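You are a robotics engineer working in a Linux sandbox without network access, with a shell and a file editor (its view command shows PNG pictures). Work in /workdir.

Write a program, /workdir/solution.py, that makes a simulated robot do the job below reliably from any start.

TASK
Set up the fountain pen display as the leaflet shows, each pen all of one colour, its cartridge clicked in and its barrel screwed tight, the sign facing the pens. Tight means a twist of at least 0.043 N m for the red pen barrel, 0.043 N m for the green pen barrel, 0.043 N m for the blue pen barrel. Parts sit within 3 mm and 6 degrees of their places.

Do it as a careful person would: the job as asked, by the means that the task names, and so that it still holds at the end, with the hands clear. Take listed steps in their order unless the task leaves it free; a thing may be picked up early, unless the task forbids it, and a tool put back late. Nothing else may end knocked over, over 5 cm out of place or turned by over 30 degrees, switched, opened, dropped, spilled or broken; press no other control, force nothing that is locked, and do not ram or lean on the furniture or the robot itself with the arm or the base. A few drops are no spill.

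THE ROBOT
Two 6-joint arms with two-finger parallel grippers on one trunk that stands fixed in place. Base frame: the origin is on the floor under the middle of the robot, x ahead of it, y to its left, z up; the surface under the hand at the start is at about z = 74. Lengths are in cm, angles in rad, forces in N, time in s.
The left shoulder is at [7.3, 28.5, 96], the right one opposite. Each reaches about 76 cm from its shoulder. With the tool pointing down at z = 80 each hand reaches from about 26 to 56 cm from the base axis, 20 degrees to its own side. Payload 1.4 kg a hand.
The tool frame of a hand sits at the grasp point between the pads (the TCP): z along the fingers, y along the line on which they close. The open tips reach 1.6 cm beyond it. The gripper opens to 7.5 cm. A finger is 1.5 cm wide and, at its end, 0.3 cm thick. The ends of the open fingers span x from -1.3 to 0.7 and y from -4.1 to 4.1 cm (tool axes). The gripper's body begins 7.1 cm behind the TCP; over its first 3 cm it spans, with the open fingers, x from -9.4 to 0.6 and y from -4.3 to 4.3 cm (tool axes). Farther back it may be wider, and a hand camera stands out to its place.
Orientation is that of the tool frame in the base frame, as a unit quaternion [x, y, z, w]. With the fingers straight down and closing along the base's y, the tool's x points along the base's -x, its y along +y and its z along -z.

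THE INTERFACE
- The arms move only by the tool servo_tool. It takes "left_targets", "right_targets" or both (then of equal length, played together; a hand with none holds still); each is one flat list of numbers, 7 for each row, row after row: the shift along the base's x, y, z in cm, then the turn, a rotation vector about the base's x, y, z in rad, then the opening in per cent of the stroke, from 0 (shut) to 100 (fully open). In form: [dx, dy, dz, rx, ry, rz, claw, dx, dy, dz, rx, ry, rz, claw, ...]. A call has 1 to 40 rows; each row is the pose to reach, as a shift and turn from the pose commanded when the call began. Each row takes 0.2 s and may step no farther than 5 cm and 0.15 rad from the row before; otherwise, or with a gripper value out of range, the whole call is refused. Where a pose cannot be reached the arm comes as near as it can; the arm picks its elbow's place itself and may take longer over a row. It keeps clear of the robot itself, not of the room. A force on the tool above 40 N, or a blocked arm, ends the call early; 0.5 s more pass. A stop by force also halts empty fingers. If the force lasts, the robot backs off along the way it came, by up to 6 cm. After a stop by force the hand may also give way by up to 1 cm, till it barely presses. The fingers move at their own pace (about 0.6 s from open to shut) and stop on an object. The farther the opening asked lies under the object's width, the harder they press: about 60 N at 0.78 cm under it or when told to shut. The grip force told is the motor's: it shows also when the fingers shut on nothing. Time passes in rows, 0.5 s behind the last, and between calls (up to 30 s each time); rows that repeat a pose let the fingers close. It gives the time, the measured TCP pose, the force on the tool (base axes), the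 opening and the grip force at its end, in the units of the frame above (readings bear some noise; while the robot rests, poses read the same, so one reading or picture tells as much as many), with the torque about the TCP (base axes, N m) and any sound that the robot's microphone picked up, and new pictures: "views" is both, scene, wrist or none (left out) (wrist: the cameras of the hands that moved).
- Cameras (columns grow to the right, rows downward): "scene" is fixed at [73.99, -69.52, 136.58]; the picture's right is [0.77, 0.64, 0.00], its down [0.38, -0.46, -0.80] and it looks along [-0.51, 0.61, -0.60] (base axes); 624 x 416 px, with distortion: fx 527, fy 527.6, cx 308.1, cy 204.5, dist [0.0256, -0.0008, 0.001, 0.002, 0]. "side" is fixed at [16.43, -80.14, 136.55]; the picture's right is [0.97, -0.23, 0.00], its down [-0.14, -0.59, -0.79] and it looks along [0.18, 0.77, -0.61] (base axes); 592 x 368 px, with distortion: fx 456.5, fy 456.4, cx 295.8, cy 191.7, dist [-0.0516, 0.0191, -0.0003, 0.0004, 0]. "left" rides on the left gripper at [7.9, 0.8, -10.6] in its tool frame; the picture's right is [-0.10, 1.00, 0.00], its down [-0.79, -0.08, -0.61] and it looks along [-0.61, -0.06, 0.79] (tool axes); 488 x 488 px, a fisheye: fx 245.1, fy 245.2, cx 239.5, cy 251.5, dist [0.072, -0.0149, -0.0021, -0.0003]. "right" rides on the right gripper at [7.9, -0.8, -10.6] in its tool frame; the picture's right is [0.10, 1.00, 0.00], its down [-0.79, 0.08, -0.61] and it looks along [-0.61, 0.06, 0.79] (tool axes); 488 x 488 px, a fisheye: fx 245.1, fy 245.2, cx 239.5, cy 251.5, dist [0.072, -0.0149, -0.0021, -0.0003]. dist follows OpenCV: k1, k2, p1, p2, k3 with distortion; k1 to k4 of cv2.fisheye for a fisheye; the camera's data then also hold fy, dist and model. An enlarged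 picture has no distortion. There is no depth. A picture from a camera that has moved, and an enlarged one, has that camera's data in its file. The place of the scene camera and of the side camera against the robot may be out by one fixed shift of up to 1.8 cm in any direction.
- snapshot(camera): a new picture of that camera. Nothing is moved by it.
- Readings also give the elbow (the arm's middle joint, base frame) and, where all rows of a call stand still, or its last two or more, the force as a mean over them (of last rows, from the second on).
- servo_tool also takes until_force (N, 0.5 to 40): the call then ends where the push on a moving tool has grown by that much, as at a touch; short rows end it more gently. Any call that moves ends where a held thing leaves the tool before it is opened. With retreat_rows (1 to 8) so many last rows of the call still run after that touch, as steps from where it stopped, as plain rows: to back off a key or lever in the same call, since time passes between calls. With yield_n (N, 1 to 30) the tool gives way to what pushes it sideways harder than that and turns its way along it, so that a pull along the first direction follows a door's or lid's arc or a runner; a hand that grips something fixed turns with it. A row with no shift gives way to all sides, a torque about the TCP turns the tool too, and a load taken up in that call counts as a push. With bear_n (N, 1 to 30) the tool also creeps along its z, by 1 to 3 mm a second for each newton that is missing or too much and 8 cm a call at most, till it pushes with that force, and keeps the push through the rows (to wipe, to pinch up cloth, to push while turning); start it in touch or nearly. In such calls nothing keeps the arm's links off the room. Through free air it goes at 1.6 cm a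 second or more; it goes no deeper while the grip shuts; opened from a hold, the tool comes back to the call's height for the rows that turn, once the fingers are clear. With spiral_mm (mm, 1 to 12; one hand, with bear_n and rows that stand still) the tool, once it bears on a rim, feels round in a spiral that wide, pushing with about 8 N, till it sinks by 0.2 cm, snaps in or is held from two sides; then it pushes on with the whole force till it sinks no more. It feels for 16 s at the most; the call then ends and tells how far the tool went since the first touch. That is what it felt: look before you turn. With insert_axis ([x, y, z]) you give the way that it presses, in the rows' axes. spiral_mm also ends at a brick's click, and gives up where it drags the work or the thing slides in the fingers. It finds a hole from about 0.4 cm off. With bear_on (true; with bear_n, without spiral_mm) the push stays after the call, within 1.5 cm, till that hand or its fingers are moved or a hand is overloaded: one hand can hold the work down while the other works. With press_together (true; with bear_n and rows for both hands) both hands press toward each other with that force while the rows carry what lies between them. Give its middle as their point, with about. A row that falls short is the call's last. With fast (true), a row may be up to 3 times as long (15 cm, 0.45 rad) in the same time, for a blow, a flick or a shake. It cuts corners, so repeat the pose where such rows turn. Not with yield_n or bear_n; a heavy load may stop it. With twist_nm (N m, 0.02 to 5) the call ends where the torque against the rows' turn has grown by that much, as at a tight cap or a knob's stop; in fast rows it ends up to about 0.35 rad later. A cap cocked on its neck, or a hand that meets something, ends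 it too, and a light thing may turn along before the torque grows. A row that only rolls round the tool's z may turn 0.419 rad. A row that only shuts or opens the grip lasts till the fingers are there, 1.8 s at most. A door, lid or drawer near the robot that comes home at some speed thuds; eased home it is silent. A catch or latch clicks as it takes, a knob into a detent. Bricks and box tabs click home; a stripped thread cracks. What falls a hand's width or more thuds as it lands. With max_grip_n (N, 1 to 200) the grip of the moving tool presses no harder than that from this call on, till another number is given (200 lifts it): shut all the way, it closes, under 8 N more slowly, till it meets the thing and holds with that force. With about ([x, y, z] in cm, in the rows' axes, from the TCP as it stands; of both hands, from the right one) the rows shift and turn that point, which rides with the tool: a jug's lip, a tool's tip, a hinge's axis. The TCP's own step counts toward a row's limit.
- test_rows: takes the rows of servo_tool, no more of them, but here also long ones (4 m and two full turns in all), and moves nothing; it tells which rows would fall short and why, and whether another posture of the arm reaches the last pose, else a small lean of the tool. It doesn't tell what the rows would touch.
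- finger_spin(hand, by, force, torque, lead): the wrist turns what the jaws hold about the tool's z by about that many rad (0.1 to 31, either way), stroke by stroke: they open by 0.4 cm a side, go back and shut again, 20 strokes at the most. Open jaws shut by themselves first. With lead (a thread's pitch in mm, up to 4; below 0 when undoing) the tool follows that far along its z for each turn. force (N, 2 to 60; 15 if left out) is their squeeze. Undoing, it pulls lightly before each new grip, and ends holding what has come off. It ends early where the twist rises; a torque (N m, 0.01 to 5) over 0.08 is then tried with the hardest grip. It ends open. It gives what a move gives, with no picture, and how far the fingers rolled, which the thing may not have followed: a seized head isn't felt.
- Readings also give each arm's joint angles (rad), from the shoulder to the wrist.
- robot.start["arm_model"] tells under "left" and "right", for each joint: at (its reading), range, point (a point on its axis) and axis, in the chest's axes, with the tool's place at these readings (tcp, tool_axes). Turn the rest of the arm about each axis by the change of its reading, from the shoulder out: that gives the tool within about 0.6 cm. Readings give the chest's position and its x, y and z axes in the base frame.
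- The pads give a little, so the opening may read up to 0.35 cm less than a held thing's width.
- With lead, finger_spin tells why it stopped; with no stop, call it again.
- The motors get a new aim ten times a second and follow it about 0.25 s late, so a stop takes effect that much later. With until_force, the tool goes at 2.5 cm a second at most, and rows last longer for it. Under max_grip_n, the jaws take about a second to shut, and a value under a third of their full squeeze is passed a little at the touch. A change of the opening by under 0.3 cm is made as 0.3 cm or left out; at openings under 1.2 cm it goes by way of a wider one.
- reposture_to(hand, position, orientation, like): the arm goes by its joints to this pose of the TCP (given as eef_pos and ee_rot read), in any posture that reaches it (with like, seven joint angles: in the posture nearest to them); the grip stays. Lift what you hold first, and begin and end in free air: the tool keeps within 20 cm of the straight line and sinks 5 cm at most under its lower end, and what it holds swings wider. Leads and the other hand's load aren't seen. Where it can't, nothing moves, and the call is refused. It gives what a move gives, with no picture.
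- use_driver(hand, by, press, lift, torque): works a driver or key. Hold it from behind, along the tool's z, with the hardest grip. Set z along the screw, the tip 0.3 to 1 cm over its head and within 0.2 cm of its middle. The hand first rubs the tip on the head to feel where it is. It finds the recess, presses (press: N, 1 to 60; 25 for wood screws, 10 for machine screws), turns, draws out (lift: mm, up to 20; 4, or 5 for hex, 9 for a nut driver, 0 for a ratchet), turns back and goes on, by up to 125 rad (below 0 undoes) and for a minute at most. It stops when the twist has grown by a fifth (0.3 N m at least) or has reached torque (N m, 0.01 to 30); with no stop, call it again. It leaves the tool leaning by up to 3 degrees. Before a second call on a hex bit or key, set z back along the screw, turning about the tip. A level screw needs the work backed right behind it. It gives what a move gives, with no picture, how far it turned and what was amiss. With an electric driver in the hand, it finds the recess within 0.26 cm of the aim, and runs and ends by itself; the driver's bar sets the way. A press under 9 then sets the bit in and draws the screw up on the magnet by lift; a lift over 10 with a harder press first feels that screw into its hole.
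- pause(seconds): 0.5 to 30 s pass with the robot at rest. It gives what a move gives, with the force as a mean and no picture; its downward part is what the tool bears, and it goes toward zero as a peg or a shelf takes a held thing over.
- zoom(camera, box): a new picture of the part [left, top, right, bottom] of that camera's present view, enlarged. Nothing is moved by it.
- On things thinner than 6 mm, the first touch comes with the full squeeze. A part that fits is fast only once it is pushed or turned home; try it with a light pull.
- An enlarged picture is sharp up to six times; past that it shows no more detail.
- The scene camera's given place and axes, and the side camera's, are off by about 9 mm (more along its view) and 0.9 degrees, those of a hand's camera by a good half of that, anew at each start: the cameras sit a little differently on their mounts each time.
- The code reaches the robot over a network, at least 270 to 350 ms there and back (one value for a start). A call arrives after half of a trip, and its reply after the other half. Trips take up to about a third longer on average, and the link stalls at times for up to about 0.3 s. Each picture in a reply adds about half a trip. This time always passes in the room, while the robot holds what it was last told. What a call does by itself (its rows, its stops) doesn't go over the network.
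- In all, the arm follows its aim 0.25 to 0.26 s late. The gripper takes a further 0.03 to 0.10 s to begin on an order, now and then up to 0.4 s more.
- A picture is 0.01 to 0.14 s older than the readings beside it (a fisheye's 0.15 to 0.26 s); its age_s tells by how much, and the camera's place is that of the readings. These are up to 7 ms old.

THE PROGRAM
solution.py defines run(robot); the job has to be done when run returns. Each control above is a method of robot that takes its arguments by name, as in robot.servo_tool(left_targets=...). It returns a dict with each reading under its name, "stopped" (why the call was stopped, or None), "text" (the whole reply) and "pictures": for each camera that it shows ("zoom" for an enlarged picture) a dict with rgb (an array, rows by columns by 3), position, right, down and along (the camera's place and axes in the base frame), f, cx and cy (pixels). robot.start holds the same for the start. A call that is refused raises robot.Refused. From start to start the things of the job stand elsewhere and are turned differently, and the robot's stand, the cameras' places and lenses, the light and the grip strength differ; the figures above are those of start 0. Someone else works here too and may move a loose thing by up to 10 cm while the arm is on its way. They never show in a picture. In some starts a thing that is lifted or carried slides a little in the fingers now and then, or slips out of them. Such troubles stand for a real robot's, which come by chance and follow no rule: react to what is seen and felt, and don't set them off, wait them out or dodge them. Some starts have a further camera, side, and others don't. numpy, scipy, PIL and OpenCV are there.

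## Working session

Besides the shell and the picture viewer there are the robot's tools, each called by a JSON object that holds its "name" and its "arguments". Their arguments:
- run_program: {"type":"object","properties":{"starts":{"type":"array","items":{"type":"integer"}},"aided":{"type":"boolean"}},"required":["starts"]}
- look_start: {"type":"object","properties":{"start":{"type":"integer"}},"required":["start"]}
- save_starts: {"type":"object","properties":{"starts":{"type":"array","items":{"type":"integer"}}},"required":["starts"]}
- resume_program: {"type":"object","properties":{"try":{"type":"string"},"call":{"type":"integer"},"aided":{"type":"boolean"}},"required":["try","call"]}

Start 0 reads:
time_s: 0.0
left_eef_pos: [27.37, 1.89, 99.89]
left_ee_rot: [0.003, 1.0, -0.002, 0.006]
left_wrist_force: [0.8, -0.5, -0.3]
left_torque: [-0.03, 0.03, 0.01]
left_finger_gap: 7.49
left_grasp_force: 0.1
left_joint angles: [0.831, 0.429, 0.0, 1.225, 1.477, 1.578, 0.827]
left_elbow: [14.7, 20.4, 119.98]
right_eef_pos: [31.68, -23.53, 97.21]
right_ee_rot: [-0.001, 1.0, 0.005, 0.004]
right_wrist_force: [0.0, -0.7, -0.2]
right_torque: [0.03, 0.01, 0.01]
right_finger_gap: 7.49
right_grasp_force: 0.1
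right_joint angles: [0.208, 0.126, 0.0, 1.721, 1.283, 1.562, 0.206]
right_elbow: [11.19, -28.9, 122.19]
chest position: [-0.01, 0.0, 96.0]
chest axes: [[1.0, -0.0002, 0.0], [0.0002, 1.0, 0.0], [0.0, 0.0, 1.0]]
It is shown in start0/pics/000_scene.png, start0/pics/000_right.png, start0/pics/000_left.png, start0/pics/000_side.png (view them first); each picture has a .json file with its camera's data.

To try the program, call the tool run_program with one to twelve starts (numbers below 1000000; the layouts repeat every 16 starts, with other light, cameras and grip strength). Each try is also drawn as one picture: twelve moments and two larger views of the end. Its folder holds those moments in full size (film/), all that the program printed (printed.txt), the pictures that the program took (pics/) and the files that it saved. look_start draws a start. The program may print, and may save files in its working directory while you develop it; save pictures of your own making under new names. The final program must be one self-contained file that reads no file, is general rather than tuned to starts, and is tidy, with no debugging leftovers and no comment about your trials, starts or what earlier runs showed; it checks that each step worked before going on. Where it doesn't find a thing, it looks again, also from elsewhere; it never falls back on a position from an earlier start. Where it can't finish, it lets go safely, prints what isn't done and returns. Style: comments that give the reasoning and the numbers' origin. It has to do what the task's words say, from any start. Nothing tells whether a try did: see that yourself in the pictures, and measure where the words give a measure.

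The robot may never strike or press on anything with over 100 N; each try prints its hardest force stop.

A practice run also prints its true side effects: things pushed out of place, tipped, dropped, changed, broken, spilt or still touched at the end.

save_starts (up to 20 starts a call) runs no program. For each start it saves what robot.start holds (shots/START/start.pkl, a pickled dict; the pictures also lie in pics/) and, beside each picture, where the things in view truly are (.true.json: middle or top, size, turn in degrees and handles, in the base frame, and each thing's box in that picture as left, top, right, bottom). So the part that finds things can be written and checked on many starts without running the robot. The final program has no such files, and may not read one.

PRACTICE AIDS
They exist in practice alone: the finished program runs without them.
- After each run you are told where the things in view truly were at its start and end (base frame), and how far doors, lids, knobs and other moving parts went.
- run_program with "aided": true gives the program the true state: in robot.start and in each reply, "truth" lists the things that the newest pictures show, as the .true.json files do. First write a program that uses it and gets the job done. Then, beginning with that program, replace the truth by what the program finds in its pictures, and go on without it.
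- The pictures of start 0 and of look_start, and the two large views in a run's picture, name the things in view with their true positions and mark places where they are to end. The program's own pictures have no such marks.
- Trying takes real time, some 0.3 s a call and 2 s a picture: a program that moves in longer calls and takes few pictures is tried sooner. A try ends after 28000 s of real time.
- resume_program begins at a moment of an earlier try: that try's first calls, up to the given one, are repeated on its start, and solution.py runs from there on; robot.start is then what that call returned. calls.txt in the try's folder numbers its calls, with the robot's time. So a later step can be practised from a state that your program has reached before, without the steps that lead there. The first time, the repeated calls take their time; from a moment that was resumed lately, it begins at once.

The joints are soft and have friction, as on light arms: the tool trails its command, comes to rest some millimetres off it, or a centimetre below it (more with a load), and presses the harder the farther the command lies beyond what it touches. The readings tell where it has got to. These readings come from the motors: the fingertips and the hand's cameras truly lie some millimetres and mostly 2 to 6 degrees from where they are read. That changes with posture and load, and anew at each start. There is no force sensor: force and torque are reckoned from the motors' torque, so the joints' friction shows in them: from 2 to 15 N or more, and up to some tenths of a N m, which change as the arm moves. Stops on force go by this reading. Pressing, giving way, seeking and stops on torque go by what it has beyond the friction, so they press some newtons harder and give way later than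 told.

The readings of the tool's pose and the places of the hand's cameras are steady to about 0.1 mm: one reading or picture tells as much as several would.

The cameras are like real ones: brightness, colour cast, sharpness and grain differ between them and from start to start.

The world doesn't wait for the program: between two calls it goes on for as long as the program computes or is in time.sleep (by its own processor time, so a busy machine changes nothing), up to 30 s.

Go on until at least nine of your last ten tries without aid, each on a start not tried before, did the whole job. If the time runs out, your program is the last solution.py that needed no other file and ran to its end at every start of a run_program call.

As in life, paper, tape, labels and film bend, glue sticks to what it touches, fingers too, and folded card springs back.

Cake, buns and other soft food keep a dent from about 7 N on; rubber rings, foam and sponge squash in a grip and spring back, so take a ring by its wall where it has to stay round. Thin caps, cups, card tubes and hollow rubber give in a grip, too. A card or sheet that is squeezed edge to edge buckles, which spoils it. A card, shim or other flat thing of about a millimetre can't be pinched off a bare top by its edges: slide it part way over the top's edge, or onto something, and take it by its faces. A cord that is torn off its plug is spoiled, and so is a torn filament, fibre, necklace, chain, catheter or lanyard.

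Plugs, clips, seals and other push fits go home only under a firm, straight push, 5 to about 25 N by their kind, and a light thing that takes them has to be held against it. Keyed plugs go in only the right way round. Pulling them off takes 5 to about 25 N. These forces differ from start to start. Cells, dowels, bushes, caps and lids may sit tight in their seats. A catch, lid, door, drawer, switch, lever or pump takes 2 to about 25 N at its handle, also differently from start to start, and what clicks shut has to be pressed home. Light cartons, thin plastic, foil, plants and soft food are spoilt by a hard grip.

```bash
cd /workdir; ls -laR . | head -50; cat start0/pics/*.json; nproc; free -g; python3 -V
```

```text
.:
total 16
drwxr-xr-x  4 agent agent 4096 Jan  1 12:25 .
drwxr-xr-x 22 root  root  4096 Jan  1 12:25 ..
drwxr-xr-x  2 agent agent 4096 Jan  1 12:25 pics
drwxr-xr-x  3 agent agent 4096 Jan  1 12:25 start0

./pics:
total 8
drwxr-xr-x 2 agent agent 4096 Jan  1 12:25 .
drwxr-xr-x 4 agent agent 4096 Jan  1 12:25 ..

./start0:
total 12
drwxr-xr-x 3 agent agent 4096 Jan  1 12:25 .
drwxr-xr-x 4 agent agent 4096 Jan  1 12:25 ..
drwxr-xr-x 2 agent agent 4096 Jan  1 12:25 pics

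./start0/pics:
total 1428
drwxr-xr-x 2 agent agent   4096 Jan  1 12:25 .
drwxr-xr-x 3 agent agent   4096 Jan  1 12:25 ..
-rw-r--r-- 1 agent agent    272 Jan  1  1970 000_left.json
-rw-r--r-- 1 agent agent 310867 Jan  1  1970 000_left.png
-rw-r--r-- 1 agent agent    271 Jan  1  1970 000_right.json
-rw-r--r-- 1 agent agent 340327 Jan  1  1970 000_right.png
-rw-r--r-- 1 agent agent    271 Jan  1  1970 000_scene.json
-rw-r--r-- 1 agent agent 425288 Jan  1  1970 000_scene.png
-rw-r--r-- 1 agent agent    275 Jan  1  1970 000_side.json
-rw-r--r-- 1 agent agent 353947 Jan  1  1970 000_side.png
{"position": [19.21, 2.81, 110.34], "right": [0.1022, 0.9948, -0.0018], "down": [0.78, -0.0791, 0.6209], "along": [0.6175, -0.0649, -0.7839], "f": 245.1, "cx": 239.5, "cy": 251.5, "fy": 245.2, "dist": [0.072, -0.0149, -0.0021, -0.0003], "model": "fisheye", "age_s": 0.218}{"position": [23.62, -24.48, 107.8], "right": [-0.0984, 0.9951, 0.0104], "down": [0.7823, 0.0709, 0.6188], "along": [0.615, 0.069, -0.7854], "f": 245.1, "cx": 239.5, "cy": 251.5, "fy": 245.2, "dist": [0.072, -0.0149, -0.0021, -0.0003], "model": "fisheye", "age_s": 0.184}{"position": [73.99, -69.52, 136.58], "right": [0.7673, 0.6413, 0.0], "down": [0.3835, -0.4589, -0.8014], "along": [-0.514, 0.6149, -0.5981], "f": 527.0, "cx": 308.1, "cy": 204.5, "fy": 527.6, "dist": [0.0256, -0.0008, 0.001, 0.002, 0], "model": "radial", "age_s": 0.108}{"position": [16.43, -80.14, 136.55], "right": [0.9727, -0.2322, 0.0], "down": [-0.1409, -0.5903, -0.7948], "along": [0.1845, 0.773, -0.6069], "f": 456.5, "cx": 295.8, "cy": 191.7, "fy": 456.4, "dist": [-0.0516, 0.0191, -0.0003, 0.0004, 0], "model": "radial", "age_s": 0.114}2
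               total        used        free      shared  buff/cache   available
Mem:               3           0           3           0           0           3
Swap:              0           0           0
Python 3.13.15
```

View /workdir/start0/pics/000_scene.png

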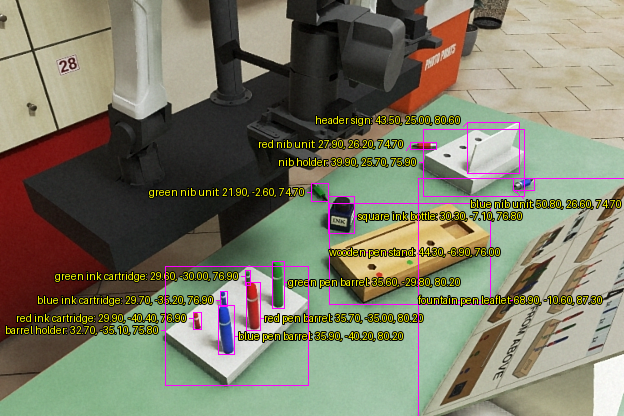

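View /workdir/start0/pics/000_right.png

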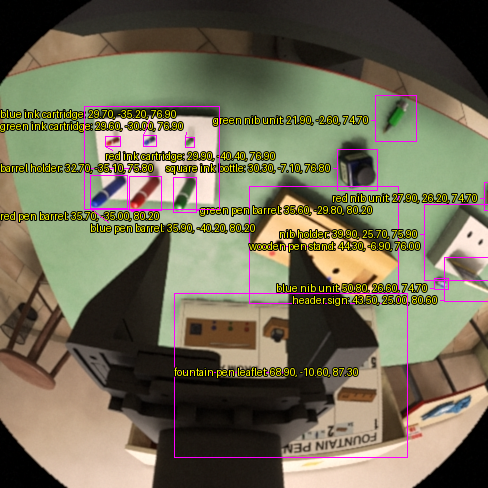

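View /workdir/start0/pics/000_left.png

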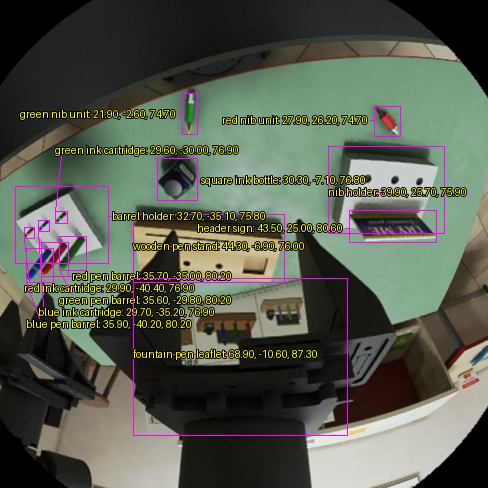

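View /workdir/start0/pics/000_side.png

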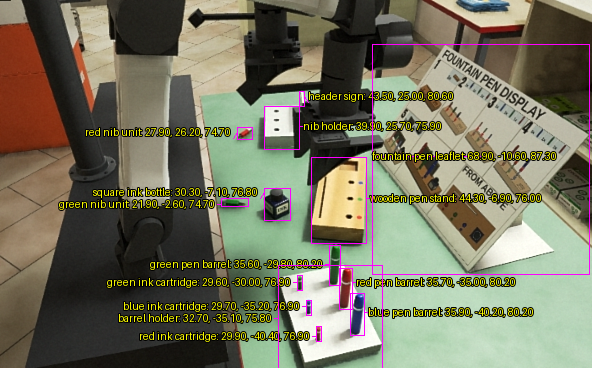

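{"name": "save_starts", "arguments": {"starts": [0,1,2,3,4,5,6,7,8,9,10,11,12,13,14,15]}}

```text
shots/0: start.pkl, pics/000_scene.true.json, pics/000_right.true.json, pics/000_left.true.json, pics/000_side.true.json
shots/1: start.pkl, pics/000_scene.true.json, pics/000_right.true.json, pics/000_left.true.json, pics/000_side.true.json
shots/2: start.pkl, pics/000_scene.true.json, pics/000_right.true.json, pics/000_left.true.json, pics/000_side.true.json
shots/3: start.pkl, pics/000_scene.true.json, pics/000_right.true.json, pics/000_left.true.json, pics/000_side.true.json
shots/4: start.pkl, pics/000_scene.true.json, pics/000_right.true.json, pics/000_left.true.json, pics/000_side.true.json
shots/5: start.pkl, pics/000_scene.true.json, pics/000_right.true.json, pics/000_left.true.json, pics/000_side.true.json
shots/6: start.pkl, pics/000_scene.true.json, pics/000_right.true.json, pics/000_left.true.json, pics/000_side.true.json
shots/7: start.pkl, pics/000_scene.true.json, pics/000_right.true.json, pics/000_left.true.json, pics/000_side.true.json
shots/8: start.pkl, pics/000_scene.true.json, pics/000_right.true.json, pics/000_left.true.json, pics/000_side.true.json
shots/9: start.pkl, pics/000_scene.true.json, pics/000_right.true.json, pics/000_left.true.json, pics/000_side.true.json
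shots/10: start.pkl, pics/000_scene.true.json, pics/000_right.true.json, pics/000_left.true.json, pics/000_side.true.json
shots/11: start.pkl, pics/000_scene.true.json, pics/000_right.true.json, pics/000_left.true.json, pics/000_side.true.json
shots/12: start.pkl, pics/000_scene.true.json, pics/000_right.true.json, pics/000_left.true.json, pics/000_side.true.json
shots/13: start.pkl, pics/000_scene.true.json, pics/000_right.true.json, pics/000_left.true.json, pics/000_side.true.json
shots/14: start.pkl, pics/000_scene.true.json, pics/000_right.true.json, pics/000_left.true.json, pics/000_side.true.json
shots/15: start.pkl, pics/000_scene.true.json, pics/000_right.true.json, pics/000_left.true.json, pics/000_side.true.json
```

```bash
cd /workdir; ls -R shots | head -40; cat shots/0/pics/*scene*.true.json; python3 -c "
import pickle
d=pickle.load(open('shots/0/start.pkl','rb'))
for k,v in d.items():
    if k!='pictures': print(k,':',v)
for k,v in d['pictures'].items(): print(k,{a:b for a,b in v.items() if a!='rgb'})
"; pip list 2>/dev/null
```

```text
shots:
0
1
10
11
12
13
14
15
2
3
4
5
6
7
8
9

shots/0:
pics
start.pkl

shots/0/pics:
000_left.json
000_left.png
000_left.true.json
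000_right.json
000_right.png
000_right.true.json
000_scene.json
000_scene.png
000_scene.true.json
000_side.json
000_side.png
000_side.true.json

shots/1:
pics
start.pkl

{"time_s": 0.0, "things": [{"name": "wooden pen stand", "centre": [44.3, -6.9, 76.0], "size": [25.0, 10.0, 4.0], "yaw": 69.0, "tilt": 0, "foot_top_z": [74.0, 78.0], "box": [329, 203, 490, 304]}, {"name": "red nib unit", "centre": [27.9, 26.2, 74.7], "size": [1.6, 1.6, 5.8], "yaw": 131.0, "tilt": 89, "foot_top_z": [73.9, 75.6], "box": [410, 142, 436, 149]}, {"name": "green nib unit", "centre": [21.9, -2.6, 74.7], "size": [1.6, 1.6, 5.8], "yaw": -111.0, "tilt": 89, "foot_top_z": [73.9, 75.6], "box": [311, 183, 328, 201]}, {"name": "blue nib unit", "centre": [50.8, 26.6, 74.7], "size": [1.6, 1.6, 5.8], "yaw": -18.0, "tilt": 89, "foot_top_z": [73.9, 75.6], "box": [513, 178, 534, 190]}, {"name": "header sign", "centre": [43.5, 25.0, 80.6], "size": [14.0, 0.4, 7.5], "yaw": -101.0, "tilt": 3, "foot_top_z": [76.8, 84.3], "box": [467, 122, 519, 173]}, {"name": "square ink bottle", "centre": [30.3, -7.1, 76.8], "size": [4.0, 4.0, 5.6], "yaw": -156.0, "tilt": 0, "foot_top_z": [74.0, 79.6], "box": [328, 196, 354, 233]}, {"name": "red ink cartridge", "centre": [29.9, -40.4, 76.9], "size": [0.7, 0.7, 3.8], "yaw": -88.0, "tilt": 0, "foot_top_z": [75.0, 78.8], "box": [193, 312, 201, 329]}, {"name": "red pen barrel", "centre": [35.7, -35.0, 80.2], "size": [1.6, 1.6, 8.4], "yaw": -88.0, "tilt": 0, "foot_top_z": [76.0, 84.4], "box": [246, 282, 260, 330]}, {"name": "green ink cartridge", "centre": [29.6, -30.0, 76.9], "size": [0.7, 0.7, 3.8], "yaw": -88.0, "tilt": 0, "foot_top_z": [75.0, 78.8], "box": [245, 270, 250, 285]}, {"name": "green pen barrel", "centre": [35.6, -29.8, 80.2], "size": [1.6, 1.6, 8.4], "yaw": -88.0, "tilt":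 0, "foot_top_z": [76.0, 84.4], "box": [272, 261, 284, 308]}, {"name": "blue ink cartridge", "centre": [29.7, -35.2, 76.9], "size": [0.7, 0.7, 3.8], "yaw": -88.0, "tilt": 0, "foot_top_z": [75.0, 78.8], "box": [220, 291, 227, 306]}, {"name": "blue pen barrel", "centre": [35.9, -40.2, 80.2], "size": [1.6, 1.6, 8.4], "yaw": -88.0, "tilt": 0, "foot_top_z": [76.0, 84.4], "box": [218, 305, 234, 354]}, {"name": "barrel holder", "centre": [32.7, -35.1, 75.8], "size": [17.0, 12.0, 3.6], "yaw": -88.0, "tilt": 0, "foot_top_z": [74.0, 77.6], "box": [165, 266, 308, 385]}, {"name": "nib holder", "centre": [39.9, 25.7, 75.9], "size": [17.0, 12.0, 3.8], "yaw": -101.0, "tilt": 0, "foot_top_z": [74.0, 77.8], "box": [423, 129, 524, 196]}, {"name": "fountain pen leaflet", "centre": [68.9, -10.6, 87.3], "size": [42.0, 19.3, 26.5], "yaw": -87.0, "tilt": 0, "foot_top_z": [74.0, 100.5], "box": [418, 178, 633, 420]}]}stopped : None
text : time_s: 0.0
left_eef_pos: [27.37, 1.89, 99.89]
left_ee_rot: [0.003, 1.0, -0.002, 0.006]
left_wrist_force: [0.8, -0.5, -0.3]
left_torque: [-0.03, 0.03, 0.01]
left_finger_gap: 7.49
left_grasp_force: 0.1
left_joint angles: [0.831, 0.429, 0.0, 1.225, 1.477, 1.578, 0.827]
left_elbow: [14.7, 20.4, 119.98]
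right_eef_pos: [31.68, -23.53, 97.21]
right_ee_rot: [-0.001, 1.0, 0.005, 0.004]
right_wrist_force: [0.0, -0.7, -0.2]
right_torque: [0.03, 0.01, 0.01]
right_finger_gap: 7.49
right_grasp_force: 0.1
right_joint angles: [0.208, 0.126, 0.0, 1.721, 1.283, 1.562, 0.206]
right_elbow: [11.19, -28.9, 122.19]
chest position: [-0.01, 0.0, 96.0]
chest axes: [[1.0, -0.0002, 0.0], [0.0002, 1.0, 0.0], [0.0, 0.0, 1.0]]
time_s : 0.0
left_eef_pos : [27.37, 1.89, 99.89]
left_ee_rot : [0.003, 1.0, -0.002, 0.006]
left_wrist_force : [0.8, -0.5, -0.3]
left_torque : [-0.03, 0.03, 0.01]
left_finger_gap : 7.49
left_grasp_force : 0.1
left_joint angles : [0.831, 0.429, 0.0, 1.225, 1.477, 1.578, 0.827]
left_elbow : [14.7, 20.4, 119.98]
right_eef_pos : [31.68, -23.53, 97.21]
right_ee_rot : [-0.001, 1.0, 0.005, 0.004]
right_wrist_force : [0.0, -0.7, -0.2]
right_torque : [0.03, 0.01, 0.01]
right_finger_gap : 7.49
right_grasp_force : 0.1
right_joint angles : [0.208, 0.126, 0.0, 1.721, 1.283, 1.562, 0.206]
right_elbow : [11.19, -28.9, 122.19]
chest position : [-0.01, 0.0, 96.0]
chest axes : [[1.0, -0.0002, 0.0], [0.0002, 1.0, 0.0], [0.0, 0.0, 1.0]]
arm_model : {'left': {'at': [0.83165, 0.42883, 0.0, 1.22452, 1.47742, 1.5769, 0.82694], 'range': [[-2.58309, 3.01942], [-1.53589, 2.05949], [0.0, 0.0], [0.03491, 3.05433], [-1.53589, 1.53589], [0.03491, 3.10669], [-2.05949, 2.05949]], 'point': [[6.0, 30.0, -4.09], [7.35, 28.52, 0.0], [7.35, 28.52, 0.0], [14.74, 20.41, 24.01], [31.52, 2.0, 27.97], [34.24, -0.98, 20.62], [31.62, 1.93, 17.04]], 'axis': [[0.0, 0.0, -1.0], [0.739, 0.6737, 0.0], [0.0, 0.0, 0.0], [0.739, 0.6737, 0.0], [0.739, 0.6737, 0.0], [0.6737, -0.739, 0.011], [-0.012, 0.0039, 0.9999]], 'slides': [False, False, False, False, False, False, False], 'tcp': [27.38, 1.9, 3.89], 'tool_axes': [[-0.9999,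 0.0045, -0.012], [0.0046, 1.0, -0.0039], [0.012, -0.0039, -0.9999]]}, 'right': {'at': [0.20787, 0.12619, 0.0, 1.72159, 1.28352, 1.56294, 0.20665], 'range': [[-2.58309, 3.01942], [-1.53589, 2.05949], [0.0, 0.0], [0.03491, 3.05433], [-1.53589, 1.53589], [0.03491, 3.10669], [-2.05949, 2.05949]], 'point': [[6.0, -30.0, -4.09], [7.96, -29.58, 0.0], [7.96, -29.58, 0.0], [11.21, -28.9, 26.19], [35.87, -23.7, 25.26], [39.81, -22.87, 17.9], [35.97, -23.65, 14.33]], 'axis': [[0.0, 0.0, 1.0], [-0.2063, 0.9785, 0.0], [0.0, 0.0, 0.0], [-0.2063, 0.9785, 0.0], [-0.2063, 0.9785, 0.0], [-0.9784, -0.2063, -0.0102], [0.0084, 0.0099, -0.9999]], 'slides': [False, False, False, False, False, False, False], 'tcp': [31.68, -23.53, 1.2], 'tool_axes': [[-1.0, -0.0011, -0.0084], [-0.0012, 1.0, 0.0098], [0.0084, 0.0099, -0.9999]]}}
scene {'position': array([ 73.99, -69.52, 136.58]), 'right': array([0.7673, 0.6413, 0.    ]), 'down': array([ 0.3835, -0.4589, -0.8014]), 'along': array([-0.514 ,  0.6149, -0.5981]), 'f': 527.0, 'cx': 308.1, 'cy': 204.5, 'fy': 527.6, 'dist': array([ 0.0256, -0.0008,  0.001 ,  0.002 ,  0.    ]), 'model': 'radial', 'age_s': 0.108}
right {'position': array([ 23.62, -24.48, 107.8 ]), 'right': array([-0.0984,  0.9951,  0.0104]), 'down': array([0.7823, 0.0709, 0.6188]), 'along': array([ 0.615 ,  0.069 , -0.7854]), 'f': 245.1, 'cx': 239.5, 'cy': 251.5, 'fy': 245.2, 'dist': array([ 0.072 , -0.0149, -0.0021, -0.0003]), 'model': 'fisheye', 'age_s': 0.184}
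left {'position': array([ 19.21,   2.81, 110.34]), 'right': array([ 0.1022,  0.9948, -0.0018]), 'down': array([ 0.78  , -0.0791,  0.6209]), 'along': array([ 0.6175, -0.0649, -0.7839]), 'f': 245.1, 'cx': 239.5, 'cy': 251.5, 'fy': 245.2, 'dist': array([ 0.072 , -0.0149, -0.0021, -0.0003]), 'model': 'fisheye', 'age_s': 0.218}
side {'position': array([ 16.43, -80.14, 136.55]), 'right': array([ 0.9727, -0.2322,  0.    ]), 'down': array([-0.1409, -0.5903, -0.7948]), 'along': array([ 0.1845,  0.773 , -0.6069]), 'f': 456.5, 'cx': 295.8, 'cy': 191.7, 'fy': 456.4, 'dist': array([-0.0516,  0.0191, -0.0003,  0.0004,  0.    ]), 'model': 'radial', 'age_s': 0.114}
```

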